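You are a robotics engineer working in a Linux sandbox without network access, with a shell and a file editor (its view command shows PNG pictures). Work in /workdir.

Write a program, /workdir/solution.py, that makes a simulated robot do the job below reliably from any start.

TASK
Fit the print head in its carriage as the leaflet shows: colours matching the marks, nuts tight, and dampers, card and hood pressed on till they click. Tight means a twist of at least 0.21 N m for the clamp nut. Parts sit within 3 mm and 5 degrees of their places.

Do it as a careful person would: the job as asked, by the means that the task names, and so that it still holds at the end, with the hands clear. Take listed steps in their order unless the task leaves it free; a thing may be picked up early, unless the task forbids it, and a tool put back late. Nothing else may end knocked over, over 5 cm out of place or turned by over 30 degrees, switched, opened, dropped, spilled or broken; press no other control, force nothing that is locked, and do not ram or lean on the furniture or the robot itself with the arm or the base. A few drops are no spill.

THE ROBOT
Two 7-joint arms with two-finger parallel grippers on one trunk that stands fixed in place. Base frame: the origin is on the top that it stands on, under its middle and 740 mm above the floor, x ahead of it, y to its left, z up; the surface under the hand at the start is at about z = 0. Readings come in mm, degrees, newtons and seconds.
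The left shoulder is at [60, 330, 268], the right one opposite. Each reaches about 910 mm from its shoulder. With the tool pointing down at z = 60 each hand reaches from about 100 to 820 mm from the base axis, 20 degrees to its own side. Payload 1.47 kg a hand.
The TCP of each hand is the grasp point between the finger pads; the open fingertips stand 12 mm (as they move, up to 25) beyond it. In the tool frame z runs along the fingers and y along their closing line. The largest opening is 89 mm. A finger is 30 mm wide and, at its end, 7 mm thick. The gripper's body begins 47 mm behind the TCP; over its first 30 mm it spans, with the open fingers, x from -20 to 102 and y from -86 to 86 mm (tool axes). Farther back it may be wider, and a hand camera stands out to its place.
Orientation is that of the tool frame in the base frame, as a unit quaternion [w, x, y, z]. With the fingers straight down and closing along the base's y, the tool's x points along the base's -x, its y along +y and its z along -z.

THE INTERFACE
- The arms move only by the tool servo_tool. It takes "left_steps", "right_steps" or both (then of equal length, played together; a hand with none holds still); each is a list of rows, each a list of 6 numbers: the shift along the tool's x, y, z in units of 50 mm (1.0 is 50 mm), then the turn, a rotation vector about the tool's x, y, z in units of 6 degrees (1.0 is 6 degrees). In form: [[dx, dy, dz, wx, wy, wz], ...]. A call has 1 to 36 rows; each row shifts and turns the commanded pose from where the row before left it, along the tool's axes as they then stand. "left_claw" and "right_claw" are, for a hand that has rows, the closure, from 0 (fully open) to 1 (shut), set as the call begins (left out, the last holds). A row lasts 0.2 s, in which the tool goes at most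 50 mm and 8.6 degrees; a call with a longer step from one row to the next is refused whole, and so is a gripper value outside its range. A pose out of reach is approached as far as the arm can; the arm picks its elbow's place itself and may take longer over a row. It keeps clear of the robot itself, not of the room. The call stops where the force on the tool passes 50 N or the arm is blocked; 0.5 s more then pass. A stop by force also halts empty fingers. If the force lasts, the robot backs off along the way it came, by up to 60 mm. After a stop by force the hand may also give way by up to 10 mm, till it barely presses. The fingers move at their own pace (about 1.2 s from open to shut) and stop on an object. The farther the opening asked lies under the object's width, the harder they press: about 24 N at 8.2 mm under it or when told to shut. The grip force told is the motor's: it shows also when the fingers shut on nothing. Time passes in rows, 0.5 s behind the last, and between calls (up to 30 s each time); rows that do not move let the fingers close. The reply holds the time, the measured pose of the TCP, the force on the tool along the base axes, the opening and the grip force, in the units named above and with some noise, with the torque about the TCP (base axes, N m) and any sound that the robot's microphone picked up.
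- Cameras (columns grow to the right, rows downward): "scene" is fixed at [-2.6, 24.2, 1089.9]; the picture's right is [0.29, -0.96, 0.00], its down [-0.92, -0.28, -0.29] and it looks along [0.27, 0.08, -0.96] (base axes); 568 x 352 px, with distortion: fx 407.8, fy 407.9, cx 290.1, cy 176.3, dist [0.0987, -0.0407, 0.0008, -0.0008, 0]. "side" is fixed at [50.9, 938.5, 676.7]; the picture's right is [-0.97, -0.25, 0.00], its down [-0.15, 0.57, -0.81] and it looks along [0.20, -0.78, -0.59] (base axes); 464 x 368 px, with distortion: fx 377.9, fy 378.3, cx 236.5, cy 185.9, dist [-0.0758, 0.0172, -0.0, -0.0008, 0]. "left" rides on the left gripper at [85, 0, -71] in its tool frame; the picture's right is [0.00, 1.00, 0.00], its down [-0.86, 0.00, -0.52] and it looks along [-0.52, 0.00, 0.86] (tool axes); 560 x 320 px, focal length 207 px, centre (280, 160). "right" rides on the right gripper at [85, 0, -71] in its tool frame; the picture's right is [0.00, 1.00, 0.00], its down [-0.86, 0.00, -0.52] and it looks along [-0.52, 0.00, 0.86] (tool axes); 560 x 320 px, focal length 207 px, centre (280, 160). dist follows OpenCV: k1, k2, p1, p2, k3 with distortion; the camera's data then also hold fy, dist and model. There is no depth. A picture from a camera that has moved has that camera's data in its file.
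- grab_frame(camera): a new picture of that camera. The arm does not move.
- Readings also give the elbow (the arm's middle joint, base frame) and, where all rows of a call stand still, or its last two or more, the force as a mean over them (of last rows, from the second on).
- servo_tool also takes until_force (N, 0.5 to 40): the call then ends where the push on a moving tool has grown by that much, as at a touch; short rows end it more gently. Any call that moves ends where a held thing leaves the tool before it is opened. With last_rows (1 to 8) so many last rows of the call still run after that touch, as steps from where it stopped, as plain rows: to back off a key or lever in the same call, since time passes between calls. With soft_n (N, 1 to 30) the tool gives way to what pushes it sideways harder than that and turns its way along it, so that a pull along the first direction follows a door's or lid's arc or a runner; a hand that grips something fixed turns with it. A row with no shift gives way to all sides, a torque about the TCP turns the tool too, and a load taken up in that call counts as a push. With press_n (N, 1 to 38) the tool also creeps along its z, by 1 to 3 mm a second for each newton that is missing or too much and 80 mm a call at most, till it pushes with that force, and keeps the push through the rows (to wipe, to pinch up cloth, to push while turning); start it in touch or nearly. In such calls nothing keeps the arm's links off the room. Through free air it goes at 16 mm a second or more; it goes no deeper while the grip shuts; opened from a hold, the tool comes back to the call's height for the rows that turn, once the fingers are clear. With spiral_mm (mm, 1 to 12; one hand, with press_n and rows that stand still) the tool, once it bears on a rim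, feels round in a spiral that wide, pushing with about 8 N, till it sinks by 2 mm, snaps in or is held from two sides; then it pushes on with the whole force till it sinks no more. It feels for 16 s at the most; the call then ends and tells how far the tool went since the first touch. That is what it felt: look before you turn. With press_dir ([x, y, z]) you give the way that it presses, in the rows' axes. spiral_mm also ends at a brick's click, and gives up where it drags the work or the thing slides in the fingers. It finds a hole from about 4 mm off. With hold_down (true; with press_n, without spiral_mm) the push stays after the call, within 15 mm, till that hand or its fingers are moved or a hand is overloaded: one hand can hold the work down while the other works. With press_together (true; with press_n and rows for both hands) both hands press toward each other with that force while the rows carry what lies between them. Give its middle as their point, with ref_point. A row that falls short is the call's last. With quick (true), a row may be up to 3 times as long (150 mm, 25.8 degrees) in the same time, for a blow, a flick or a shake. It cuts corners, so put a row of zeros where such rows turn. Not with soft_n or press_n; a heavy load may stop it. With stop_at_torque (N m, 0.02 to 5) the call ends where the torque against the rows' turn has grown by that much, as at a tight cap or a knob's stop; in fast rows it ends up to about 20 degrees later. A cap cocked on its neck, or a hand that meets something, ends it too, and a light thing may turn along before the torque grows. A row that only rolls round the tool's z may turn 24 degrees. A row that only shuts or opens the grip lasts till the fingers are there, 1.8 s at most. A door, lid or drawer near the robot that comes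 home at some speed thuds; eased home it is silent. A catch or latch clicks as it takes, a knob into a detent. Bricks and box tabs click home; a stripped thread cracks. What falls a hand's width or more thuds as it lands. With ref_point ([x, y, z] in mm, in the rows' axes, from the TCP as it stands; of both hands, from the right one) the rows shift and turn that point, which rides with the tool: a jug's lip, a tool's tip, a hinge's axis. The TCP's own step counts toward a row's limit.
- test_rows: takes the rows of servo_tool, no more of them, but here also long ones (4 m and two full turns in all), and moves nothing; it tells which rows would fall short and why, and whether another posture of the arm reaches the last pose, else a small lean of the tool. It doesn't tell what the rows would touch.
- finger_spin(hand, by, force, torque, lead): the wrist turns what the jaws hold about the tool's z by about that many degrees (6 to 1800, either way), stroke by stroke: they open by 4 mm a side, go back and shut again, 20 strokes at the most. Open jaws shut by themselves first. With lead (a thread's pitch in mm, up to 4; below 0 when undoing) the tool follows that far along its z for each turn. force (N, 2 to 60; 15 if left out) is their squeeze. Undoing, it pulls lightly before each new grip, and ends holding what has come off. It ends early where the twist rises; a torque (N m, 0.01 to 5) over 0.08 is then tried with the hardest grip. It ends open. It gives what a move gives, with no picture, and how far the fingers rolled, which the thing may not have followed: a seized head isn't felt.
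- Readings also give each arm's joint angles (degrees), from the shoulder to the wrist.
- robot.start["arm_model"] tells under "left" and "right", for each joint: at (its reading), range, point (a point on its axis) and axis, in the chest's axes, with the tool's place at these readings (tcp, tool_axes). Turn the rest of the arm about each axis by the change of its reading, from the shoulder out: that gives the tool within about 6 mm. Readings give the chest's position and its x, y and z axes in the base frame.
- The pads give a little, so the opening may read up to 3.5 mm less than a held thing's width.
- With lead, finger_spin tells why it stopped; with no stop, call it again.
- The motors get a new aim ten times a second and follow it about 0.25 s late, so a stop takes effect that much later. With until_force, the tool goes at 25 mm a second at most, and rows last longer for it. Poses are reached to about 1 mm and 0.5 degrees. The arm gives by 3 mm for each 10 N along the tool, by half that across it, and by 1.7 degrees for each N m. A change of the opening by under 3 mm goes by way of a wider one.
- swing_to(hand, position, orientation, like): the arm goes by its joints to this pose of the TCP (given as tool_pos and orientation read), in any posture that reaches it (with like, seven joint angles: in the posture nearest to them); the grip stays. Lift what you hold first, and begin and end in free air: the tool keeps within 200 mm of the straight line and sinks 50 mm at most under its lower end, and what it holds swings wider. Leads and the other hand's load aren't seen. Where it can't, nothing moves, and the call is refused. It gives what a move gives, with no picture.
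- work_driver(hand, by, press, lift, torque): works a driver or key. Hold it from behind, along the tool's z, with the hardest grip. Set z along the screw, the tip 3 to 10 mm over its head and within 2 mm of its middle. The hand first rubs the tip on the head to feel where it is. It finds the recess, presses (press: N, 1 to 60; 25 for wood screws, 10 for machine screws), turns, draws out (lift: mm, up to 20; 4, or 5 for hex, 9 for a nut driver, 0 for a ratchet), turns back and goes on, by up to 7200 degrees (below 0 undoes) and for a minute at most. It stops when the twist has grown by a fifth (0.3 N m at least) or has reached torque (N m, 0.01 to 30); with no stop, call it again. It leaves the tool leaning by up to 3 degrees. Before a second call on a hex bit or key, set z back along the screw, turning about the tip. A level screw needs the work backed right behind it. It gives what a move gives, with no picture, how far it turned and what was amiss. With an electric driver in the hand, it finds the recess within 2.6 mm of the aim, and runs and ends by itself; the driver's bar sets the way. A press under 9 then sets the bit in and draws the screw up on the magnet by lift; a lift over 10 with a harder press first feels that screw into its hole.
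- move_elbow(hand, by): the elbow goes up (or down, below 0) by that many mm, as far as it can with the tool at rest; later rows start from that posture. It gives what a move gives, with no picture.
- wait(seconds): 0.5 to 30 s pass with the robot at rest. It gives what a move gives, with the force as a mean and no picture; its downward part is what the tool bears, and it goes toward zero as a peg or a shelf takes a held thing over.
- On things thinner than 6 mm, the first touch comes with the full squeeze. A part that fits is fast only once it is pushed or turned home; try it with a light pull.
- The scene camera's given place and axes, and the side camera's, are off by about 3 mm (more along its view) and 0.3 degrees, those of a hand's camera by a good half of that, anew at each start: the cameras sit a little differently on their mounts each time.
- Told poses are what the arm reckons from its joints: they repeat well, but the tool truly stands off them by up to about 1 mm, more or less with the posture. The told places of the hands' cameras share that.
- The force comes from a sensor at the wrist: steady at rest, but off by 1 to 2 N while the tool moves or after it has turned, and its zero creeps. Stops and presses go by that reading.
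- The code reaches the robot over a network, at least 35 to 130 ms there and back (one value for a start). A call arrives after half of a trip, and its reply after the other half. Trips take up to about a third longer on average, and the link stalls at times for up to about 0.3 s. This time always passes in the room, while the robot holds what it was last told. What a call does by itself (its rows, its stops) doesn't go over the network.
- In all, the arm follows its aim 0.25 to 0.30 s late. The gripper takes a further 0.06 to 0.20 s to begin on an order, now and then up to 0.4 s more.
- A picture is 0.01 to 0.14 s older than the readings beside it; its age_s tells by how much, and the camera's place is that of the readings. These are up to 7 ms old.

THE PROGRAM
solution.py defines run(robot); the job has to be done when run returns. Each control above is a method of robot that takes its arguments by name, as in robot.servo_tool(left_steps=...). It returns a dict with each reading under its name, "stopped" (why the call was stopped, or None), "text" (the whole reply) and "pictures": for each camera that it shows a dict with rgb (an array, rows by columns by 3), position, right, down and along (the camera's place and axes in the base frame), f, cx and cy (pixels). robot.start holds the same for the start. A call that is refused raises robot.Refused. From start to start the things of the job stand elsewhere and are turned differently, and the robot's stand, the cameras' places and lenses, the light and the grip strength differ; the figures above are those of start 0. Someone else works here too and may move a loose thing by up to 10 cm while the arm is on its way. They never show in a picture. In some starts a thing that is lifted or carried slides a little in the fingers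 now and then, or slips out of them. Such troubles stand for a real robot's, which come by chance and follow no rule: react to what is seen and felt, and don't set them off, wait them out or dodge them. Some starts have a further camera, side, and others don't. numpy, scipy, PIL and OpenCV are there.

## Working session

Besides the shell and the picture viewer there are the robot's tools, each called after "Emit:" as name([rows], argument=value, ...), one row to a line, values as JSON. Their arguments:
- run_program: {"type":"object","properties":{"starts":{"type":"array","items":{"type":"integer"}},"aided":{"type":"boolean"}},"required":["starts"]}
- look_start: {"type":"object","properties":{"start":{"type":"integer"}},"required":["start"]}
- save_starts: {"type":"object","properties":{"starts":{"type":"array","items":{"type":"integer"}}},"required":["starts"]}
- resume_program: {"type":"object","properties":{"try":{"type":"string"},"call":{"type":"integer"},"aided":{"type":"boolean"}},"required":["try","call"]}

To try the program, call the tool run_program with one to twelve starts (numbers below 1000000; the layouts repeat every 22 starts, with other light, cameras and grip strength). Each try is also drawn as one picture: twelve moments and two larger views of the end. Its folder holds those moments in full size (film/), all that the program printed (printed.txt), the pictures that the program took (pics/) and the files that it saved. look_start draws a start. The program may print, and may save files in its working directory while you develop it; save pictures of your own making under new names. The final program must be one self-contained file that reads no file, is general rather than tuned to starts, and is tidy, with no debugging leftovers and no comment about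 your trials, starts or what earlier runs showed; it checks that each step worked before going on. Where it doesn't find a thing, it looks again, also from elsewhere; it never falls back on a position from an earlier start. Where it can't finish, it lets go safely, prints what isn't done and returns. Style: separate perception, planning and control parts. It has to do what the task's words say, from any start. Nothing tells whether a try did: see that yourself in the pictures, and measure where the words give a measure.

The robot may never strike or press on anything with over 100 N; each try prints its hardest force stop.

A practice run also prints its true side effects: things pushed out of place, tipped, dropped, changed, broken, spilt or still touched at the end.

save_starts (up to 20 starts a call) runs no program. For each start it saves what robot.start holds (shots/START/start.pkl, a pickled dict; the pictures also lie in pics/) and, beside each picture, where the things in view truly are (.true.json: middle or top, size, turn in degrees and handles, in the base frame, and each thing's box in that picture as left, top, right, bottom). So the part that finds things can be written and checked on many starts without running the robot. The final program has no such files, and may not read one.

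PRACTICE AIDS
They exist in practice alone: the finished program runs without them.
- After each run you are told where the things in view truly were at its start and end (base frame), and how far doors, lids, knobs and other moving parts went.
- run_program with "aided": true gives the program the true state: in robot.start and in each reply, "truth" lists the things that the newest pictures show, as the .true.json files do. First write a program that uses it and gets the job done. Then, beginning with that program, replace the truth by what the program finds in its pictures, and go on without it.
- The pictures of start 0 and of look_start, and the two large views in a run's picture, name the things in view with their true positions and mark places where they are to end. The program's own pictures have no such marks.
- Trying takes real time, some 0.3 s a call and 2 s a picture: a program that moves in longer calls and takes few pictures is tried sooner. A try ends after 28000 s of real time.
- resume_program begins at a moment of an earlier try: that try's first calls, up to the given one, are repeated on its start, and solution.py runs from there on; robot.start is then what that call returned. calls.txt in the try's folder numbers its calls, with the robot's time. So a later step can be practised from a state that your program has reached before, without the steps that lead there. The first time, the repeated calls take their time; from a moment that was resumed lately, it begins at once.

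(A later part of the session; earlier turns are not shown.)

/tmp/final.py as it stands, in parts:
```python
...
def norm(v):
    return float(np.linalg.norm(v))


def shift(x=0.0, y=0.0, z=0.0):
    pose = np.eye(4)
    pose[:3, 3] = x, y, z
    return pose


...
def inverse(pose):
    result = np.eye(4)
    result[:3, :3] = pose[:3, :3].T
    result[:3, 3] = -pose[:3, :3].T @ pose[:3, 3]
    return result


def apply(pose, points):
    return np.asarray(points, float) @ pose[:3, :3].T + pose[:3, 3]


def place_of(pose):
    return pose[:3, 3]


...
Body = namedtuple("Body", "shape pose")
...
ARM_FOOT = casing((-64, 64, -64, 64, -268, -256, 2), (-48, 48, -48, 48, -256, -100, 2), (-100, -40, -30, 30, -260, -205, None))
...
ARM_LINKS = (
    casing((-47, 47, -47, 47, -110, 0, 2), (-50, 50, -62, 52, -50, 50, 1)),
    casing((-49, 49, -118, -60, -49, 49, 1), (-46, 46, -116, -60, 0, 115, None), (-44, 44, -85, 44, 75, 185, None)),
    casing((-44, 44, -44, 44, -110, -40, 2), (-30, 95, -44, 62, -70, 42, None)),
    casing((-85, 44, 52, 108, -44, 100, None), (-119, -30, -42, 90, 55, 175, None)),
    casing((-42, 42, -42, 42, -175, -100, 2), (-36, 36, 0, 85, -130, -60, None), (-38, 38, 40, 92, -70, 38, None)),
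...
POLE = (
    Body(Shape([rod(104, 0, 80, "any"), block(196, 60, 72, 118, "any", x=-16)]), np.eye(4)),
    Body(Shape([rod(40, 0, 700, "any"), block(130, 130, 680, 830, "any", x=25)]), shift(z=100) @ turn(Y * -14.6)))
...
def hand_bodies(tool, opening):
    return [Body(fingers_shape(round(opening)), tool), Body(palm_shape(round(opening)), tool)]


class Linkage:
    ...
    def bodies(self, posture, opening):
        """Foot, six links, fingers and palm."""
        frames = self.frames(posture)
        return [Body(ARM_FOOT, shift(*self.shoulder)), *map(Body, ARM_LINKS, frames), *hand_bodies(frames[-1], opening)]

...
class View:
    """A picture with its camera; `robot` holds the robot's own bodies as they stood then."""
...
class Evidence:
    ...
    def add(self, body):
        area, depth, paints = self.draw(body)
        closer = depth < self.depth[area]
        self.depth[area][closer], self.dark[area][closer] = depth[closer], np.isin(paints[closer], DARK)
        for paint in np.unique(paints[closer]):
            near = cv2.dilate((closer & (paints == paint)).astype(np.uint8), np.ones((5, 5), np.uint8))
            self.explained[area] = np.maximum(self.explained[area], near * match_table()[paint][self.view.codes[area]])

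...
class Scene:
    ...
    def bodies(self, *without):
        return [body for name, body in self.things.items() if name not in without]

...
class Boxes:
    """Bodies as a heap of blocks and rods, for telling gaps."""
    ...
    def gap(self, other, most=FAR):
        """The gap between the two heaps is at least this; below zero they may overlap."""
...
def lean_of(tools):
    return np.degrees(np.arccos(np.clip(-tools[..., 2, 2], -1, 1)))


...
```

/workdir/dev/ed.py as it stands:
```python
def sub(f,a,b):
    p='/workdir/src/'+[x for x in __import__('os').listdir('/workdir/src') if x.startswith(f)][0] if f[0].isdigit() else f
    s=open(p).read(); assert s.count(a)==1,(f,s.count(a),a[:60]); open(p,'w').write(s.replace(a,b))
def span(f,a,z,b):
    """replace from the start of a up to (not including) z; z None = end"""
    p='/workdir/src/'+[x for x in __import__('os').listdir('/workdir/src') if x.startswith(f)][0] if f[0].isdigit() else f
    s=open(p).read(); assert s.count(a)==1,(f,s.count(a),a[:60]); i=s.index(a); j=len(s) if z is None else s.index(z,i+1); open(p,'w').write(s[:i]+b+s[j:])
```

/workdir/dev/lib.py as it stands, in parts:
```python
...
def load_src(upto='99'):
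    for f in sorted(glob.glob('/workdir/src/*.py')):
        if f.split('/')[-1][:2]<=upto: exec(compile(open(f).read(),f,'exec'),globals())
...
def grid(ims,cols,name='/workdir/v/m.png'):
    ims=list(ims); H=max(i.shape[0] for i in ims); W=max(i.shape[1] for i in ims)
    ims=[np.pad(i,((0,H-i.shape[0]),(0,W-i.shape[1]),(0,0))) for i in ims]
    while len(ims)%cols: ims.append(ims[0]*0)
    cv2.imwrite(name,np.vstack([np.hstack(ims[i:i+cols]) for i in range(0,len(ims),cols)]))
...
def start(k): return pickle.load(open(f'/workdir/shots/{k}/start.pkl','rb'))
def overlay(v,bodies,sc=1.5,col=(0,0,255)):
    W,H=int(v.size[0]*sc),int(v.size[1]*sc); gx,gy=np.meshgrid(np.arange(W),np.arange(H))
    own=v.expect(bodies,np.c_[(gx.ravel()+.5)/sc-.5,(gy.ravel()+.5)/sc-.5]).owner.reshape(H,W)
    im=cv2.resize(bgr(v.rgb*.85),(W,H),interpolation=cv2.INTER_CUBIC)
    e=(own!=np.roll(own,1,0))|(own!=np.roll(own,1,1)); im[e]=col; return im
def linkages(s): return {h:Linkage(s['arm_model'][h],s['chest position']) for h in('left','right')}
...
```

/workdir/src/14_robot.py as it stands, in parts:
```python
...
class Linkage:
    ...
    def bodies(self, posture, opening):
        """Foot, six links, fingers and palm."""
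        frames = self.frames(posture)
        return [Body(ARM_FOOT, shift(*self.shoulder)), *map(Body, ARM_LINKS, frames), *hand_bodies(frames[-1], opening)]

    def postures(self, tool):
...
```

```bash
cd /workdir && grep -B7 -A2 "REFUSED" runs/010_start20/trace.txt | cut -c1-200 | head -48; grep -B6 -A1 "REFUSED" runs/010_start5/trace.txt | cut -c1-200 | head -40
```

```text
 = find_anywhere magenta (459.4,-99.7,19.9)y-88.7t0.0 L0.58 S0.79 M0.71 
 = find_anywhere yellow (766.7,-304.6,19.9)y-71.2t0.0 L0.74 S0.66 M0.64 
 = find_anywhere black (529.3,-122.9,19.9)y153.0t0.0 L0.64 S0.86 M0.76 
 = find_anywhere white (586.2,-221.9,19.9)y-12.8t0.0 L0.17 S0.80 M0.47 
> fit head
 > locate head
  #38 swing r  t58 p(229.6,-472.0,314.6) F(0.0,0.9,-0.1) op88.8 q(-42,-52,1,143,1,89,155)
  #39 swing_to REFUSED it found no way there; nothing moved
  #40 swing l  t61 p(326.9,-3.7,250.1) F(-0.2,-0.1,0.9) op88.8 q(48,-9,4,123,-1,66,129)
  #41 swing_to REFUSED it found no way there; nothing moved
  #42 swing l  t62 p(243.3,-114.0,190.1) F(-0.1,-0.1,1.1) op88.8 q(55,4,13,118,-3,58,124)
  #43 swing_to REFUSED it found no way there; nothing moved
  #44 swing l  t63 p(182.6,-157.2,155.7) F(0.0,0.2,1.0) op88.8 q(66,11,11,116,-3,54,120)
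  #45 swing_to REFUSED it found no way there; nothing moved
  !! travel swing_to was refused: it found no way there; nothing moved
  #46 swing_to REFUSED it found no way there; nothing moved
  #47 swing l  t66 p(161.7,-184.3,129.8) F(0.1,-0.1,1.1) op88.8 q(67,20,8,108,11,58,45)
  #48 swing_to REFUSED it found no way there; nothing moved
  #49 swing l  t68 p(151.2,-200.4,117.4) F(0.3,0.2,0.8) op88.8 q(71,25,3,103,19,60,6)
  #50 swing_to REFUSED it found no way there; nothing moved
  #51 swing_to REFUSED it found no way there; nothing moved
  !! travel swing_to was refused: it found no way there; nothing moved
  #52 swing l  t70 p(267.9,254.9,314.1) F(0.1,0.1,1.0) op88.8 q(19,-52,0,143,0,89,6)
--
  = judged  (97.4,-199.3,16.2)y106.3t0.3 L0.73 S0.66 M0.64 
  = judged  (97.7,-199.3,16.5)y106.5t0.0 L0.73 S0.65 M0.63 
  = examine head (97.7,-199.3,16.5)y106.5t0.0 L0.73 S0.65 M0.63 
 = next_move head plan[head right c10.5 lean0/0 g(5.0,0.0,36.6) op60/56] 
 > take 
  #59 servo r {'right_claw': 0.33} t82 p(126.9,-149.1,99.3) F(2.1,-4.3,1.4) op60.0 
  #60 swing r  t85 p(211.2,66.2,236.6) F(0.6,-5.1,-0.7) op60.0 q(48,-30,15,158,-79,2,61)
  #61 swing_to REFUSED it found no way there; nothing moved
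  #62 swing r  t86 p(95.7,6.8,200.8) F(0.7,-3.2,-0.2) op60.0 q(40,-35,20,158,-119,-30,87)
  #63 swing_to REFUSED it found no way there; nothing moved
  #64 swing r  t88 p(76.7,-84.4,173.6) F(1.2,-3.1,0.5) op60.0 q(36,-36,22,157,-140,-46,102)
  #65 swing_to REFUSED it found no way there; nothing moved
  !! travel swing_to was refused: it found no way there; nothing moved
 > put_back 
--
  = examine head (97.7,-199.8,16.5)y106.4t0.0 L0.70 S0.64 M0.63 
 = next_move head plan[head left c7.6 lean0/0 g(5.0,0.0,36.6) op60/56] 
 > take 
  #75 swing r  t104 p(-19.2,-195.2,292.0) F(2.3,-5.4,1.1) op60.0 q(125,-68,-2,152,-2,96,104)
  #76 swing r  t107 p(179.7,-185.8,305.3) F(2.2,-4.8,0.8) op60.0 q(49,-60,1,147,1,93,100)
  #77 swing r  t109 p(268.5,-406.1,314.8) F(1.3,-2.5,0.6) op60.0 q(-21,-52,0,143,1,89,100)
  #78 servo l {'left_claw': 0.33} t110 p(98.1,-90.2,133.1) F(0.3,0.0,0.4) op60.0 
  #79 swing_to REFUSED it found no way there; nothing moved
  #80 swing_to REFUSED it found no way there; nothing moved
 = advance card None [3s]
> fit hood
 > locate hood
  #369 swing r  t877 p(379.8,-413.0,240.9) F(0.0,0.5,0.1) op24.0 q(-12,-28,-3,141,-0,67,-104)
  #370 swing r  t878 p(170.9,-521.1,314.5) F(0.0,0.6,0.1) op24.0 q(-56,-52,-2,143,-2,89,-102)
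  #371 swing l  t881 p(337.7,21.3,284.2) F(0.7,-0.9,0.1) op67.6 q(46,-12,2,121,0,72,44)
  #372 swing_to REFUSED it found no way there; nothing moved
  #373 swing l  t882 p(298.0,-118.5,218.0) F(0.3,-1.0,0.3) op67.6 q(59,8,3,109,0,63,60)
  #374 swing_to REFUSED it found no way there; nothing moved
  #375 swing l  t884 p(256.1,-182.2,172.1) F(0.6,-0.2,0.2) op67.6 q(67,18,2,104,-0,59,68)
  #376 swing_to REFUSED it found no way there; nothing moved
  !! travel swing_to was refused: it found no way there; nothing moved
  #377 swing_to REFUSED it found no way there; nothing moved
  #378 swing l  t886 p(218.5,-201.5,144.3) F(0.8,-0.8,0.4) op67.6 q(74,21,-2,104,2,55,117)
  #379 swing_to REFUSED it found no way there; nothing moved
  #380 swing_to REFUSED it found no way there; nothing moved
  #381 swing l  t887 p(209.4,-205.4,137.7) F(0.6,-0.4,0.3) op67.6 q(77,22,-3,104,2,54,129)
  #382 swing_to REFUSED it found no way there; nothing moved
  !! travel swing_to was refused: it found no way there; nothing moved
--
  = judged  (182.7,-236.9,19.0)y-150.7t0.0 L0.54 S0.73 M0.66 
  = examine hood (182.7,-236.9,19.0)y-150.7t0.0 L0.54 S0.73 M0.66 
 = next_move hood plan[hood left c4.6 lean0/0 g(0.0,0.0,32.8) op65/61] 
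 > take 
  #391 swing r  t904 p(170.6,-521.9,314.6) F(0.0,0.6,0.3) op88.8 q(-56,-52,-2,143,-2,89,-106)
  #392 servo l {'left_claw': 0.27} t905 p(342.9,226.2,326.4) F(0.5,-0.4,0.1) op64.8 
  #393 swing_to REFUSED it found no way there; nothing moved
  #394 swing l  t908 p(364.2,-15.3,252.7) F(0.2,-0.7,0.2) op64.8 q(46,-2,3,116,-0,67,118)
  #395 swing_to REFUSED it found no way there; nothing moved
  #396 swing l  t909 p(297.6,-140.5,182.3) F(0.1,-0.6,0.0) op64.8 q(59,13,4,108,-2,59,114)
  #397 swing_to REFUSED it found no way there; nothing moved
  #398 swing l  t911 p(245.2,-193.7,139.7) F(0.5,-0.5,0.0) op64.8 q(67,21,4,104,-2,54,112)
  #399 swing_to REFUSED it found no way there; nothing moved
  !! travel swing_to was refused: it found no way there; nothing moved
 > put_back 
 > locate hood
  #400 swing r  t912 p(171.1,-521.6,314.3) F(0.0,0.5,0.5) op88.8 q(-57,-52,-2,143,-2,89,-104)
  #401 swing_to REFUSED it found no way there; nothing moved
  #402 swing l  t913 p(223.4,-211.7,130.2) F(0.6,-0.3,0.4) op64.8 q(68,24,6,102,-3,54,110)
  #403 swing_to REFUSED it found no way there; nothing moved
```

```bash
cd /workdir && export OMP_NUM_THREADS=1 OPENBLAS_NUM_THREADS=1 && cat > dev/refusals.py <<'EOF'
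exec(open('/workdir/dev/lib.py').read()); load_src('39')
out=[]
for f in sorted(glob.glob('/workdir/runs/'+sys.argv[1]+'/rec.pkl')):
    st,calls=pickle.load(open(f,'rb')); rd=dict(st); K=linkages(st)
    for n,(name,k,r) in enumerate(calls,1):
        if not isinstance(r,str) and r.get('heard') and name not in('servo_tool',): print(f.split('/')[-2],n,name,r['heard'])
        if name=='swing_to':
            h=k['hand']; o='left' if h=='right' else 'right'
            out.append((f.split('/')[-2],n,isinstance(r,str),h,np.array(k['like']),rd[h+'_opening'],np.array(rd[o+'_joint angles']),rd[o+'_opening'],np.array(rd[h+'_joint angles'])))
        if not isinstance(r,str): rd.update({a:b for a,b in r.items() if a!='pictures'})
pickle.dump(out,open('/tmp/sw.pkl','wb'))
rows=[]
for run,n,ref,h,q,op,q2,op2,q0 in out:
    o='left' if h=='right' else 'right'; A=K[h].bodies(q,op); B=K[o].bodies(q2,op2)
    g=Boxes(A[2:]).gap(Boxes(B),120); s=Boxes(A[6:]).gap(Boxes(A[:4]),120); p=Boxes(A[2:]).gap(Boxes(POLE),120)
    if ref or g<60 or s<35 or p<20:
        pr=min((Boxes([a]).gap(Boxes([b]),200),i,j) for i,a in enumerate(A) for j,b in enumerate(B))
        ps=min((Boxes([a]).gap(Boxes([b]),200),i+6,j) for i,a in enumerate(A[6:]) for j,b in enumerate(A[:4]))
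        rows.append((ref,round(g),pr[1:],round(s),ps[1:],round(p),run[4:],n))
seen=set()
for r in sorted(rows):
    if r[:6] not in seen: print(*r)
    seen.add(r[:6])
EOF
python3 dev/refusals.py '010*'
```

```text
False -17 (8, 5) 29 (7, 1) 120 start18 217
False 15 (6, 5) 14 (7, 2) 48 start18 386
False 15 (8, 2) 120 (6, 0) 54 start12 51
False 16 (6, 2) 120 (6, 0) 103 start4 212
False 16 (6, 8) 120 (6, 0) 107 start12 214
False 17 (8, 2) 120 (6, 0) 120 start18 220
False 18 (6, 8) 120 (6, 0) 120 start12 61
False 19 (8, 1) 120 (6, 0) 104 start12 246
False 22 (8, 2) 120 (6, 0) 111 start0 257
False 23 (5, 8) 120 (6, 0) 70 start12 39
False 23 (8, 2) 120 (6, 0) 63 start10 237
False 23 (8, 2) 120 (6, 0) 85 start9 47
False 23 (8, 2) 120 (6, 0) 120 start18 441
False 24 (8, 5) 17 (8, 1) 120 start18 387
False 24 (8, 6) 52 (8, 1) 120 start9 44
False 25 (8, 2) 120 (6, 0) 48 start18 391
False 26 (8, 2) 120 (6, 0) 84 start1 53
False 26 (8, 2) 120 (6, 0) 120 start0 266
False 27 (5, 2) 120 (6, 0) 106 start0 262
False 27 (5, 8) 120 (6, 0) 100 start9 38
False 27 (8, 2) 120 (6, 0) 91 start4 204
False 27 (8, 5) 47 (8, 1) 120 start12 171
False 28 (8, 2) 120 (6, 0) 115 start18 221
False 29 (6, 8) 120 (6, 0) 24 start20 113
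False 29 (8, 2) 120 (6, 0) 114 start18 226
False 32 (7, 6) 120 (6, 0) 120 start12 354
False 32 (7, 6) 120 (7, 1) 120 start4 144
False 33 (8, 0) 120 (6, 0) 120 start20 49
False 34 (2, 8) 120 (8, 1) 120 start18 218
False 35 (5, 8) 120 (6, 0) 120 start3 65
False 35 (8, 2) 120 (6, 0) 120 start0 267
False 36 (8, 2) 120 (6, 0) 103 start12 204
False 37 (5, 6) 120 (6, 0) 120 start18 389
False 37 (8, 0) 120 (6, 0) 65 start20 121
False 37 (8, 2) 120 (6, 0) 51 start2 48
False 37 (8, 2) 120 (6, 0) 120 start18 8
False 38 (5, 2) 120 (6, 0) 120 start10 268
False 38 (8, 2) 120 (6, 0) 120 start0 173
False 39 (8, 0) 120 (6, 0) 67 start1 62
False 39 (8, 2) 120 (6, 0) 120 start4 148
False 39 (8, 6) 120 (8, 1) 120 start12 48
False 40 (6, 8) 120 (6, 0) 30 start20 69
False 40 (7, 6) 120 (6, 0) 120 start18 438
False 41 (5, 2) 120 (6, 0) 93 start0 276
False 41 (8, 0) 120 (6, 0) 90 start10 148
False 41 (8, 1) 120 (6, 0) 120 start12 248
False 42 (6, 8) 120 (6, 0) 120 start12 224
False 42 (8, 0) 120 (6, 0) 95 start12 264
False 43 (8, 5) 53 (8, 1) 120 start18 323
False 45 (6, 2) 120 (6, 0) 36 start10 241
False 46 (6, 2) 120 (6, 0) 68 start10 245
False 47 (8, 0) 120 (6, 0) 120 start20 47
False 47 (8, 1) 120 (6, 0) 100 start10 308
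False 49 (6, 8) 120 (6, 0) 120 start9 56
False 50 (8, 1) 120 (6, 0) 51 start20 89
False 51 (8, 1) 120 (6, 0) 120 start12 250
False 51 (8, 2) 120 (6, 0) 120 start3 8
False 52 (6, 2) 120 (6, 0) 120 start5 56
False 53 (2, 5) 120 (6, 0) 120 start0 283
False 53 (8, 2) 120 (6, 0) 120 start0 8
False 54 (2, 8) 120 (7, 1) 120 start12 47
False 54 (8, 8) 120 (8, 1) 120 start4 7
False 55 (2, 8) 120 (8, 1) 58 start0 195
False 55 (8, 1) 120 (6, 0) 120 start5 462
False 55 (8, 2) 120 (6, 0) 120 start0 169
False 56 (6, 8) 120 (6, 1) 28 start20 72
False 56 (8, 0) 120 (6, 0) 117 start20 91
False 57 (2, 8) 120 (6, 0) 41 start20 116
False 57 (3, 4) 120 (8, 1) 54 start10 267
False 57 (5, 8) 120 (6, 0) 49 start9 41
False 57 (8, 1) 120 (6, 0) 90 start12 243
False 57 (8, 8) 120 (6, 0) 120 start18 219
False 58 (8, 0) 120 (6, 0) 43 start20 87
False 60 (8, 2) 120 (6, 0) 120 start18 445
False 92 (8, 1) 120 (6, 0) 17 start20 81
False 120 (0, 0) 20 (8, 1) 120 start10 95
False 120 (0, 0) 23 (8, 1) 120 start4 46
False 120 (0, 0) 26 (6, 1) 120 start18 233
False 120 (0, 0) 27 (6, 1) 120 start10 86
False 120 (0, 0) 27 (8, 1) 120 start10 68
False 120 (0, 0) 28 (6, 1) 120 start18 452
False 120 (0, 0) 28 (8, 1) 120 start10 53
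False 120 (0, 0) 29 (8, 1) 120 start18 242
False 120 (0, 0) 31 (6, 1) 120 start10 44
False 120 (2, 5) 120 (6, 0) 18 start18 292
True 23 (8, 1) 120 (6, 0) 89 start20 39
True 24 (8, 1) 120 (6, 0) 70 start20 79
True 32 (8, 1) 120 (6, 0) 60 start20 80
True 34 (8, 1) 120 (6, 0) 62 start20 123
True 34 (8, 1) 120 (6, 0) 120 start18 432
True 36 (8, 0) 120 (6, 0) 120 start5 430
True 37 (8, 0) 120 (6, 0) 62 start20 124
True 38 (8, 1) 120 (6, 0) 104 start20 85
True 39 (8, 1) 120 (6, 0) 120 start5 461
True 40 (8, 1) 120 (6, 0) 120 start5 393
True 42 (8, 1) 120 (6, 0) 120 start20 46
True 43 (8, 1) 120 (6, 0) 117 start12 245
True 44 (8, 0) 120 (6, 0) 56 start20 86
True 44 (8, 1) 120 (6, 0) 120 start5 464
True 45 (8, 1) 120 (6, 0) 70 start12 240
True 46 (8, 1) 120 (6, 0) 113 start5 377
True 48 (8, 1) 120 (6, 0) 109 start1 40
True 49 (8, 1) 120 (6, 0) 120 start5 465
True 52 (8, 1) 120 (6, 0) 120 start5 424
True 53 (8, 1) 120 (6, 0) 120 start5 372
True 55 (8, 1) 120 (6, 0) 79 start1 43
True 59 (8, 1) 120 (6, 0) 120 start5 401
True 60 (8, 1) 120 (6, 0) 120 start5 431
True 61 (6, 4) 120 (6, 0) 120 start5 380
True 63 (6, 4) 120 (6, 0) 120 start5 427
True 64 (6, 4) 120 (6, 0) 120 start5 432
True 70 (6, 4) 120 (6, 0) 120 start5 404
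True 120 (0, 0) 15 (8, 1) 105 start20 61
True 120 (0, 0) 27 (8, 1) 120 start10 64
True 120 (0, 0) 93 (6, 1) 120 start10 65
True 120 (0, 0) 110 (6, 1) 120 start7 179
True 120 (0, 0) 113 (6, 1) 120 start10 165
True 120 (0, 0) 119 (6, 1) 120 start4 55
True 120 (0, 0) 120 (6, 0) 120 start1 250
True 120 (0, 0) 120 (6, 1) 120 start0 54
True 120 (8, 8) 120 (6, 1) 120 start10 288
```

```bash
cd /workdir && export OMP_NUM_THREADS=1 OPENBLAS_NUM_THREADS=1 && cat > /tmp/a.py <<'EOF'
exec(open('/workdir/dev/lib.py').read()); load_src('39')
out=pickle.load(open('/tmp/sw.pkl','rb')); K=linkages(start(0)); rows=[]
for run,n,ref,h,q,op,q2,op2,q0 in out:
    o='left' if h=='right' else 'right'; A=K[h].bodies(q,op); B=K[o].bodies(q2,op2)
    g=Boxes(A[5:]).gap(Boxes(B[:2]),120)
    if g<72:
        T=A[-1].pose; s=K[o].shoulder; loc=apply(inverse(T),s); loc0=apply(inverse(T),s*(1,1,0)); d=place_of(T)-s
        rows.append((ref,round(g),h[0],'tcp r,az,z',round(norm(d[:2])),round(math.degrees(math.atan2(d[1],d[0]))),round(T[2,3]),'lean',round(float(lean_of(T))),'shoulder in tool',tuple(loc.round().astype(int).tolist()),'other',round(q2[0]*K[o].signs[0]),round(q2[1]),run[4:],n))
seen=set()
for r in sorted(rows):
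    if r[:8] not in seen: print(*r)
    seen.add(r[:8])
EOF
python3 /tmp/a.py; grep -n -A8 "#215 " runs/010_start18/trace.txt | cut -c1-200
```

```text
False 19 l tcp r,az,z 197 62 138 lean 0 shoulder in tool (186, 66, -130) other 1 -52 start12 246
False 24 r tcp r,az,z 167 -12 102 lean 0 shoulder in tool (150, -75, -166) other -1 -35 start12 214
False 28 r tcp r,az,z 169 -32 155 lean 20 shoulder in tool (178, -80, -55) other 19 -52 start18 220
False 31 l tcp r,az,z 191 67 97 lean 0 shoulder in tool (189, 30, -171) other 115 -52 start1 53
False 31 r tcp r,az,z 169 -32 120 lean 20 shoulder in tool (190, -80, -88) other 19 -52 start18 221
False 33 l tcp r,az,z 158 55 118 lean 19 shoulder in tool (31, 184, -114) other -42 -52 start20 49
False 33 r tcp r,az,z 201 -73 94 lean 0 shoulder in tool (197, -43, -174) other 0 -35 start12 51
False 37 l tcp r,az,z 149 84 95 lean 12 shoulder in tool (-96, -155, -138) other -21 -52 start20 121
False 39 l tcp r,az,z 197 74 85 lean 2 shoulder in tool (199, 4, -181) other 115 -52 start1 62
False 41 l tcp r,az,z 181 65 129 lean 0 shoulder in tool (147, 106, -139) other 1 -52 start12 248
False 41 r tcp r,az,z 175 -36 110 lean 0 shoulder in tool (-71, -160, -158) other -118 -52 start10 148
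False 42 l tcp r,az,z 181 73 102 lean 0 shoulder in tool (156, 92, -166) other 0 -52 start12 264
False 47 l tcp r,az,z 178 55 130 lean 13 shoulder in tool (-63, 183, -116) other -42 -52 start20 47
False 47 l tcp r,az,z 209 61 120 lean 0 shoulder in tool (183, 102, -148) other -21 -52 start10 308
False 48 r tcp r,az,z 199 -53 102 lean 0 shoulder in tool (172, -102, -166) other 19 -35 start4 212
False 50 l tcp r,az,z 171 85 122 lean 11 shoulder in tool (-15, 194, -113) other -21 -52 start20 89
False 51 l tcp r,az,z 174 67 125 lean 0 shoulder in tool (125, 121, -144) other 1 -52 start12 250
False 52 r tcp r,az,z 175 -49 117 lean 0 shoulder in tool (-165, -58, -151) other -119 -52 start9 38
False 55 l tcp r,az,z 148 46 98 lean 15 shoulder in tool (-183, -22, -130) other -57 -52 start5 462
False 56 l tcp r,az,z 162 53 100 lean 25 shoulder in tool (-159, 130, -112) other -21 -52 start20 91
False 57 l tcp r,az,z 230 58 155 lean 1 shoulder in tool (222, -63, -111) other 1 -52 start12 243
False 57 r tcp r,az,z 189 -70 117 lean 0 shoulder in tool (-186, -32, -151) other -115 -52 start12 39
False 58 l tcp r,az,z 178 86 123 lean 13 shoulder in tool (34, 202, -105) other -21 -52 start20 87
False 62 l tcp r,az,z 192 63 116 lean 0 shoulder in tool (-99, 164, -152) other -42 -52 start1 44
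False 62 r tcp r,az,z 186 -44 110 lean 0 shoulder in tool (-178, 52, -158) other -118 -52 start10 145
False 63 r tcp r,az,z 241 -67 120 lean 0 shoulder in tool (222, -92, -148) other 59 -35 start10 237
False 64 l tcp r,az,z 211 66 120 lean 0 shoulder in tool (172, -123, -148) other -21 -52 start10 340
False 64 r tcp r,az,z 204 -29 172 lean 0 shoulder in tool (-204, 3, -97) other 19 -52 start18 226
False 65 l tcp r,az,z 212 66 120 lean 0 shoulder in tool (173, -123, -148) other -21 -52 start10 372
False 66 l tcp r,az,z 174 84 108 lean 25 shoulder in tool (19, -225, -73) other 116 -52 start20 113
False 66 l tcp r,az,z 182 72 108 lean 25 shoulder in tool (-56, 225, -72) other 118 -52 start20 69
False 67 l tcp r,az,z 182 72 108 lean 25 shoulder in tool (-56, 225, -73) other 116 -52 start20 110
False 70 l tcp r,az,z 207 70 97 lean 0 shoulder in tool (-202, 46, -171) other 117 -52 start2 48
False 71 l tcp r,az,z 194 64 117 lean 0 shoulder in tool (-129, 146, -151) other -42 -52 start1 41
False 71 r tcp r,az,z 212 -9 172 lean 0 shoulder in tool (-209, -33, -97) other 39 -52 start12 204
True 23 l tcp r,az,z 149 69 117 lean 0 shoulder in tool (-116, 94, -151) other -42 -52 start20 39
True 24 l tcp r,az,z 140 75 97 lean 0 shoulder in tool (-119, -73, -171) other -21 -52 start20 79
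True 32 l tcp r,az,z 179 88 119 lean 13 shoulder in tool (203, 38, -107) other -21 -52 start20 80
True 34 l tcp r,az,z 142 81 94 lean 6 shoulder in tool (-117, -109, -159) other -21 -52 start20 123
True 34 l tcp r,az,z 148 55 113 lean 22 shoulder in tool (75, 166, -113) other -42 -52 start20 51
True 34 l tcp r,az,z 156 16 101 lean 0 shoulder in tool (-156, 8, -167) other -59 -35 start18 432
True 36 l tcp r,az,z 161 31 119 lean 0 shoulder in tool (-78, 141, -149) other -58 -52 start5 430
True 37 l tcp r,az,z 145 83 94 lean 9 shoulder in tool (-109, -131, -150) other -21 -52 start20 124
True 38 l tcp r,az,z 154 72 117 lean 0 shoulder in tool (-150, 33, -151) other -21 -52 start20 85
True 39 l tcp r,az,z 153 37 96 lean 0 shoulder in tool (-152, 21, -172) other -57 -52 start5 461
True 40 l tcp r,az,z 153 37 96 lean 0 shoulder in tool (-152, 21, -172) other -58 -52 start5 417
True 40 l tcp r,az,z 154 37 93 lean 0 shoulder in tool (-153, 21, -175) other -56 -52 start5 444
True 42 l tcp r,az,z 137 54 108 lean 25 shoulder in tool (112, 140, -112) other -42 -52 start20 46
True 43 l tcp r,az,z 167 69 120 lean 0 shoulder in tool (104, 130, -148) other 1 -52 start12 245
True 44 l tcp r,az,z 145 42 96 lean 8 shoulder in tool (-166, 4, -152) other -57 -52 start5 464
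True 44 l tcp r,az,z 166 83 121 lean 9 shoulder in tool (-59, 177, -121) other -21 -52 start20 86
True 45 l tcp r,az,z 166 78 120 lean 0 shoulder in tool (112, -122, -148) other 1 -52 start12 240
True 46 l tcp r,az,z 165 43 119 lean 0 shoulder in tool (-113, -121, -149) other -56 -52 start5 377
True 48 l tcp r,az,z 185 61 117 lean 0 shoulder in tool (3, 185, -151) other -42 -52 start1 40
True 49 l tcp r,az,z 145 44 97 lean 11 shoulder in tool (-174, -8, -141) other -57 -52 start5 465
True 52 l tcp r,az,z 171 40 119 lean 0 shoulder in tool (-160, -60, -149) other -58 -52 start5 424
True 53 l tcp r,az,z 168 34 119 lean 0 shoulder in tool (-140, 94, -149) other -56 -52 start5 372
True 55 l tcp r,az,z 189 62 116 lean 0 shoulder in tool (-66, 178, -152) other -42 -52 start1 43
True 59 l tcp r,az,z 172 36 119 lean 0 shoulder in tool (-171, 19, -149) other -57 -52 start5 401
True 60 l tcp r,az,z 177 35 124 lean 0 shoulder in tool (-163, 70, -143) other -58 -52 start5 431
True 67 l tcp r,az,z 185 38 126 lean 0 shoulder in tool (-178, -54, -141) other -58 -52 start5 427
True 68 l tcp r,az,z 184 41 131 lean 1 shoulder in tool (-165, -83, -136) other -56 -52 start5 380
345:  #215 swing l  t624 p(72.7,226.4,398.5) F(2.3,-0.8,0.5) op39.6 q(122,-73,26,145,-29,116,-14) OFF(84,-95,31,148,-14,100,-48)
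346-  #216 swing l  t627 p(153.2,408.5,415.0) F(2.3,-0.7,1.7) op39.6 q(130,-77,20,135,-22,160,67) OFF(15,-111,-1,149,-23,98,-40)
347-  #217 swing l  t629 p(119.0,296.6,361.2) F(0.1,0.5,0.0) op39.6 q(53,-65,11,139,-11,124,18)
348-  #218 swing l  t631 p(268.0,405.9,314.1) F(-0.8,0.4,0.2) op39.6 q(-19,-52,-1,143,-0,89,-26)
349-  #219 swing r  t633 p(289.6,214.5,316.3) F(0.0,0.1,-0.2) op26.1 q(62,24,8,71,-3,85,-111)
350-  #220 swing r  t635 p(203.4,241.4,156.0) F(0.1,0.2,0.1) op26.1 q(72,19,-0,110,23,40,-64)
351-  #221 swing r  t636 p(203.5,240.9,119.9) F(0.2,0.1,-0.4) op26.1 q(74,22,-2,111,27,36,-68)
352-  #222 servo r {'right_claw': 0.0} t637 p(203.4,240.9,120.1) F(0.0,0.3,-0.1) op88.8 
353-  #224 pic right
```

```bash
cd /workdir && export OMP_NUM_THREADS=1 OPENBLAS_NUM_THREADS=1 && cat > /tmp/a.py <<'EOF'
exec(open('/workdir/dev/lib.py').read()); load_src('39')
ims=[]
def at(run,ns):
    st,calls=pickle.load(open(f'runs/{run}/rec.pkl','rb')); rd=dict(st); K=linkages(st)
    for n,(name,k,r) in enumerate(calls,1):
        if not isinstance(r,str): rd.update({a:b for a,b in r.items() if a!='pictures'})
        if name=='grab_frame' and (n in ns or k['camera'] in ns and n<45):
            v=View(r['pictures'][k['camera']]); B=[b for h in K if h!=k['camera'] for b in K[h].bodies(np.array(rd[h+'_joint angles']),rd[h+'_opening'])]
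            ims.append(overlay(v,B,1.2)); print(run,n,rd['left_joint angles'],rd['right_joint angles'])
at('010_start5',['scene']+list(range(384,391))); at('010_start20',list(range(66,75)))
grid(ims[:6],2)
EOF
python3 /tmp/a.py
```

```text
010_start5 1 [42.5, 18.3, 4.1, 87.0, -1.3, 74.7, -133.3] [-60.8, -21.8, 29.0, 121.3, 10.7, 78.2, 144.2]
010_start5 21 [17.8, -35.3, 1.5, 132.3, 0.9, 82.7, 142.4] [-60.3, -35.0, 0.2, 132.0, 0.2, 83.0, 144.0]
010_start5 35 [17.8, -35.0, 1.6, 132.0, 0.8, 82.9, 142.5] [-56.1, -35.0, -2.9, 131.8, -1.5, 83.2, -145.6]
010_start5 387 [19.4, -34.8, 0.5, 131.8, 0.4, 83.0, 128.3] [24.5, -24.2, -0.5, 160.3, 10.3, 67.4, -72.1]
010_start5 390 [19.4, -34.8, 0.5, 131.8, 0.4, 83.0, 128.3] [66.1, -31.6, -0.3, 165.3, -10.9, 69.7, -108.2]
010_start20 71 [75.6, 5.0, 9.0, 144.3, 14.0, 6.2, 70.5] [117.9, -52.0, 1.1, 143.0, 1.1, 88.9, 100.5]
010_start20 74 [68.6, -11.7, 19.6, 156.4, 24.8, 10.7, 155.1] [117.9, -52.0, 1.1, 143.0, 1.1, 88.9, 100.5]
```

View /workdir/v/m.png

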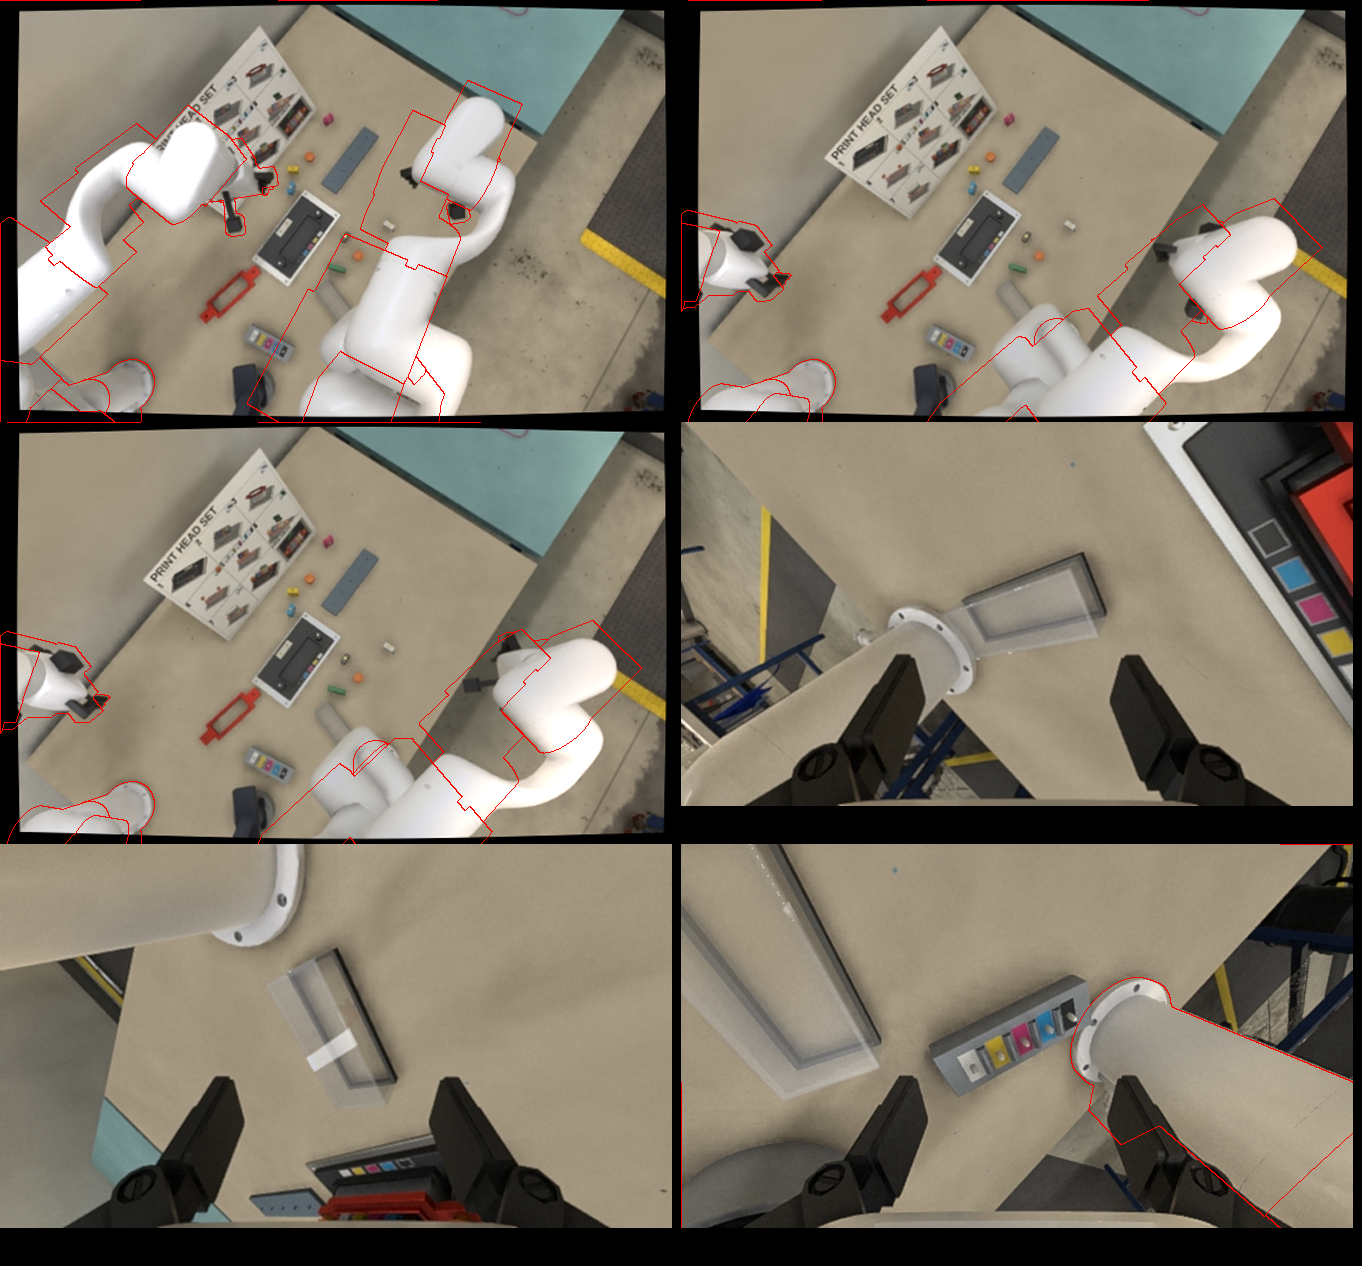

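```bash
cd /workdir && export OMP_NUM_THREADS=1 OPENBLAS_NUM_THREADS=1 && python3 - <<'EOF'
exec(open('/workdir/dev/ed.py').read())
sub('14','''        """Foot, six links, fingers and palm."""
        frames = self.frames(posture)
        return [Body(ARM_FOOT, shift(*self.shoulder)), *map(Body, ARM_LINKS, frames), *hand_bodies(frames[-1], opening)]
''','''        """Foot, six links, fingers and palm. The right arm is the mirror image of the left."""
        frames, mirror = self.frames(posture), np.diag([1.0, -self.signs[0], 1, 1])
        links = [Body(link, frame @ mirror) for link, frame in zip(ARM_LINKS, frames)]
        return [Body(ARM_FOOT, shift(*self.shoulder)), *links, *hand_bodies(frames[-1], opening)]
''')
EOF
python3 /tmp/a.py >/dev/null; python3 -c "
import cv2; im=cv2.imread('v/m.png'); cv2.imwrite('v/m.png',im[:422])"; python3 dev/refusals.py '010*' | awk '$2<56 || $1=="True" || $5<35'
```

```text
False -13 (8, 2) 120 (6, 0) 120 start12 250
False -10 (8, 2) 120 (6, 0) 65 start20 121
False -3 (8, 2) 120 (6, 0) 90 start12 243
False -3 (8, 2) 120 (6, 0) 120 start5 462
False -1 (8, 2) 120 (6, 0) 120 start12 248
False 0 (8, 2) 120 (6, 0) 120 start20 47
False 2 (8, 2) 120 (6, 0) 120 start20 49
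False 3 (8, 2) 120 (6, 0) 62 start1 44
False 6 (8, 2) 120 (6, 0) 95 start12 264
False 8 (8, 2) 120 (6, 0) 120 start5 433
False 9 (8, 2) 120 (6, 0) 65 start1 41
False 9 (8, 2) 120 (6, 0) 120 start5 428
False 10 (5, 8) 120 (6, 0) 120 start12 214
False 11 (2, 8) 113 (8, 1) 120 start20 118
False 11 (8, 2) 120 (6, 0) 120 start5 381
False 12 (8, 2) 120 (6, 0) 51 start20 89
False 13 (8, 2) 120 (6, 0) 62 start10 340
False 13 (8, 2) 120 (6, 0) 100 start10 308
False 14 (8, 2) 120 (6, 0) 43 start20 87
False 14 (8, 2) 120 (6, 0) 62 start10 372
False 15 (8, 2) 120 (6, 0) 72 start12 51
False 16 (6, 2) 120 (6, 0) 108 start4 212
False 16 (8, 2) 120 (6, 0) 120 start5 405
False 17 (8, 2) 120 (6, 0) 117 start20 91
False 17 (8, 2) 120 (6, 0) 120 start18 220
False 18 (6, 8) 120 (6, 0) 120 start12 61
False 19 (8, 1) 120 (6, 0) 104 start12 246
False 19 (8, 2) 120 (6, 0) 68 start1 37
False 19 (8, 2) 120 (6, 0) 117 start10 344
False 20 (8, 2) 120 (6, 0) 117 start10 376
False 21 (8, 2) 120 (6, 0) 53 start10 312
False 22 (8, 2) 120 (6, 0) 120 start0 257
False 23 (8, 2) 120 (6, 0) 63 start10 237
False 23 (8, 2) 120 (6, 0) 85 start9 47
False 23 (8, 2) 120 (6, 0) 120 start5 378
False 24 (8, 2) 120 (6, 0) 120 start5 452
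False 24 (8, 6) 52 (8, 1) 120 start9 44
False 25 (8, 2) 120 (6, 0) 48 start18 391
False 25 (8, 2) 120 (6, 0) 56 start10 348
False 25 (8, 2) 120 (6, 0) 63 start10 365
False 26 (8, 2) 120 (6, 0) 55 start10 316
False 26 (8, 2) 120 (6, 0) 62 start10 333
False 26 (8, 2) 120 (6, 0) 120 start0 266
False 27 (8, 2) 120 (6, 0) 91 start4 204
False 28 (8, 2) 120 (6, 0) 120 start18 221
False 29 (6, 8) 120 (6, 0) 24 start20 113
False 29 (8, 2) 120 (6, 0) 104 start20 44
False 29 (8, 2) 120 (6, 0) 120 start18 226
False 30 (6, 8) 120 (6, 0) 77 start12 39
False 30 (8, 6) 29 (7, 1) 120 start18 217
False 31 (8, 0) 120 (6, 0) 84 start1 53
False 31 (8, 2) 120 (6, 0) 48 start20 83
False 32 (7, 6) 120 (6, 0) 120 start12 354
False 32 (7, 6) 120 (7, 1) 120 start4 144
False 32 (8, 2) 120 (6, 0) 17 start20 81
False 34 (2, 8) 120 (8, 1) 120 start18 218
False 35 (8, 2) 120 (6, 0) 120 start0 267
False 36 (8, 2) 120 (6, 0) 106 start0 262
False 36 (8, 2) 120 (6, 0) 120 start12 204
False 37 (5, 6) 120 (6, 0) 120 start18 389
False 37 (8, 2) 120 (6, 0) 120 start18 8
False 38 (8, 2) 120 (6, 0) 120 start0 173
False 39 (8, 0) 120 (6, 0) 67 start1 62
False 39 (8, 6) 120 (8, 1) 120 start12 48
False 40 (6, 8) 120 (6, 0) 30 start20 69
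False 40 (7, 6) 120 (6, 0) 120 start18 438
False 40 (8, 6) 17 (8, 1) 120 start18 387
False 41 (8, 0) 120 (6, 0) 120 start10 148
False 42 (6, 8) 120 (6, 0) 120 start12 224
False 45 (6, 2) 120 (6, 0) 36 start10 241
False 46 (6, 2) 120 (6, 0) 68 start10 245
False 48 (2, 8) 110 (8, 1) 58 start5 400
False 49 (2, 8) 110 (8, 1) 58 start5 451
False 49 (6, 8) 120 (6, 0) 120 start9 56
False 49 (8, 2) 120 (6, 0) 120 start5 422
False 50 (2, 8) 110 (8, 1) 58 start5 459
False 50 (8, 2) 120 (6, 0) 120 start5 398
False 51 (8, 2) 120 (6, 0) 120 start3 8
False 52 (6, 2) 120 (6, 0) 120 start5 56
False 52 (8, 1) 120 (6, 0) 112 start9 38
False 52 (8, 2) 120 (6, 0) 87 start5 407
False 53 (8, 2) 120 (6, 0) 120 start0 8
False 54 (2, 8) 120 (7, 1) 120 start12 47
False 54 (8, 8) 120 (8, 1) 120 start4 7
False 55 (2, 8) 120 (8, 1) 58 start0 195
False 55 (8, 2) 120 (6, 0) 120 start0 169
False 62 (5, 6) 14 (7, 2) 48 start18 386
False 120 (0, 0) -3 (8, 2) 120 start18 452
False 120 (0, 0) 20 (8, 1) 120 start10 95
False 120 (0, 0) 23 (8, 1) 120 start4 46
False 120 (0, 0) 26 (6, 1) 120 start18 233
False 120 (0, 0) 27 (6, 1) 120 start10 86
False 120 (0, 0) 27 (8, 1) 120 start10 68
False 120 (0, 0) 28 (8, 1) 120 start10 53
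False 120 (0, 0) 28 (8, 2) 51 start20 64
False 120 (0, 0) 29 (8, 1) 120 start18 242
False 120 (0, 0) 31 (6, 1) 120 start10 44
False 120 (0, 0) 31 (8, 2) 52 start20 105
True -41 (8, 2) 120 (6, 0) 70 start20 79
True -34 (6, 2) 120 (6, 0) 89 start20 39
True -30 (8, 2) 120 (6, 0) 62 start20 123
True -23 (8, 2) 120 (6, 0) 117 start12 245
True -21 (8, 2) 120 (6, 0) 60 start20 80
True -21 (8, 2) 120 (6, 0) 62 start20 124
True -21 (8, 2) 120 (6, 0) 70 start12 240
True -21 (8, 2) 120 (6, 0) 120 start5 430
True -20 (8, 2) 120 (6, 0) 104 start20 85
True -20 (8, 2) 120 (6, 0) 113 start5 377
True -18 (6, 2) 120 (6, 0) 120 start5 393
True -17 (6, 2) 120 (6, 0) 120 start5 444
True -16 (8, 2) 120 (6, 0) 120 start20 46
True -14 (8, 2) 120 (6, 0) 120 start5 424
True -13 (8, 2) 120 (6, 0) 120 start5 372
True -11 (6, 2) 120 (6, 0) 120 start18 432
True -11 (8, 2) 120 (6, 0) 120 start5 465
True -9 (8, 2) 120 (6, 0) 120 start20 51
True -7 (8, 2) 120 (6, 0) 120 start5 401
True -6 (8, 2) 120 (6, 0) 120 start5 431
True -2 (8, 2) 120 (6, 0) 56 start20 86
True 0 (8, 2) 120 (6, 0) 79 start1 43
True 2 (8, 2) 120 (6, 0) 120 start5 380
True 5 (8, 2) 120 (6, 0) 109 start1 40
True 7 (8, 2) 120 (6, 0) 120 start5 432
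True 8 (8, 2) 120 (6, 0) 120 start5 404
True 120 (0, 0) -16 (8, 2) 105 start20 61
True 120 (0, 0) 27 (8, 1) 120 start10 64
True 120 (0, 0) 93 (6, 1) 120 start10 65
True 120 (0, 0) 110 (6, 1) 120 start7 179
True 120 (0, 0) 113 (6, 1) 120 start10 165
True 120 (0, 0) 119 (6, 1) 120 start4 55
True 120 (0, 0) 120 (6, 0) 120 start1 250
True 120 (0, 0) 120 (6, 1) 120 start0 54
True 120 (8, 8) 120 (6, 1) 120 start10 288
```

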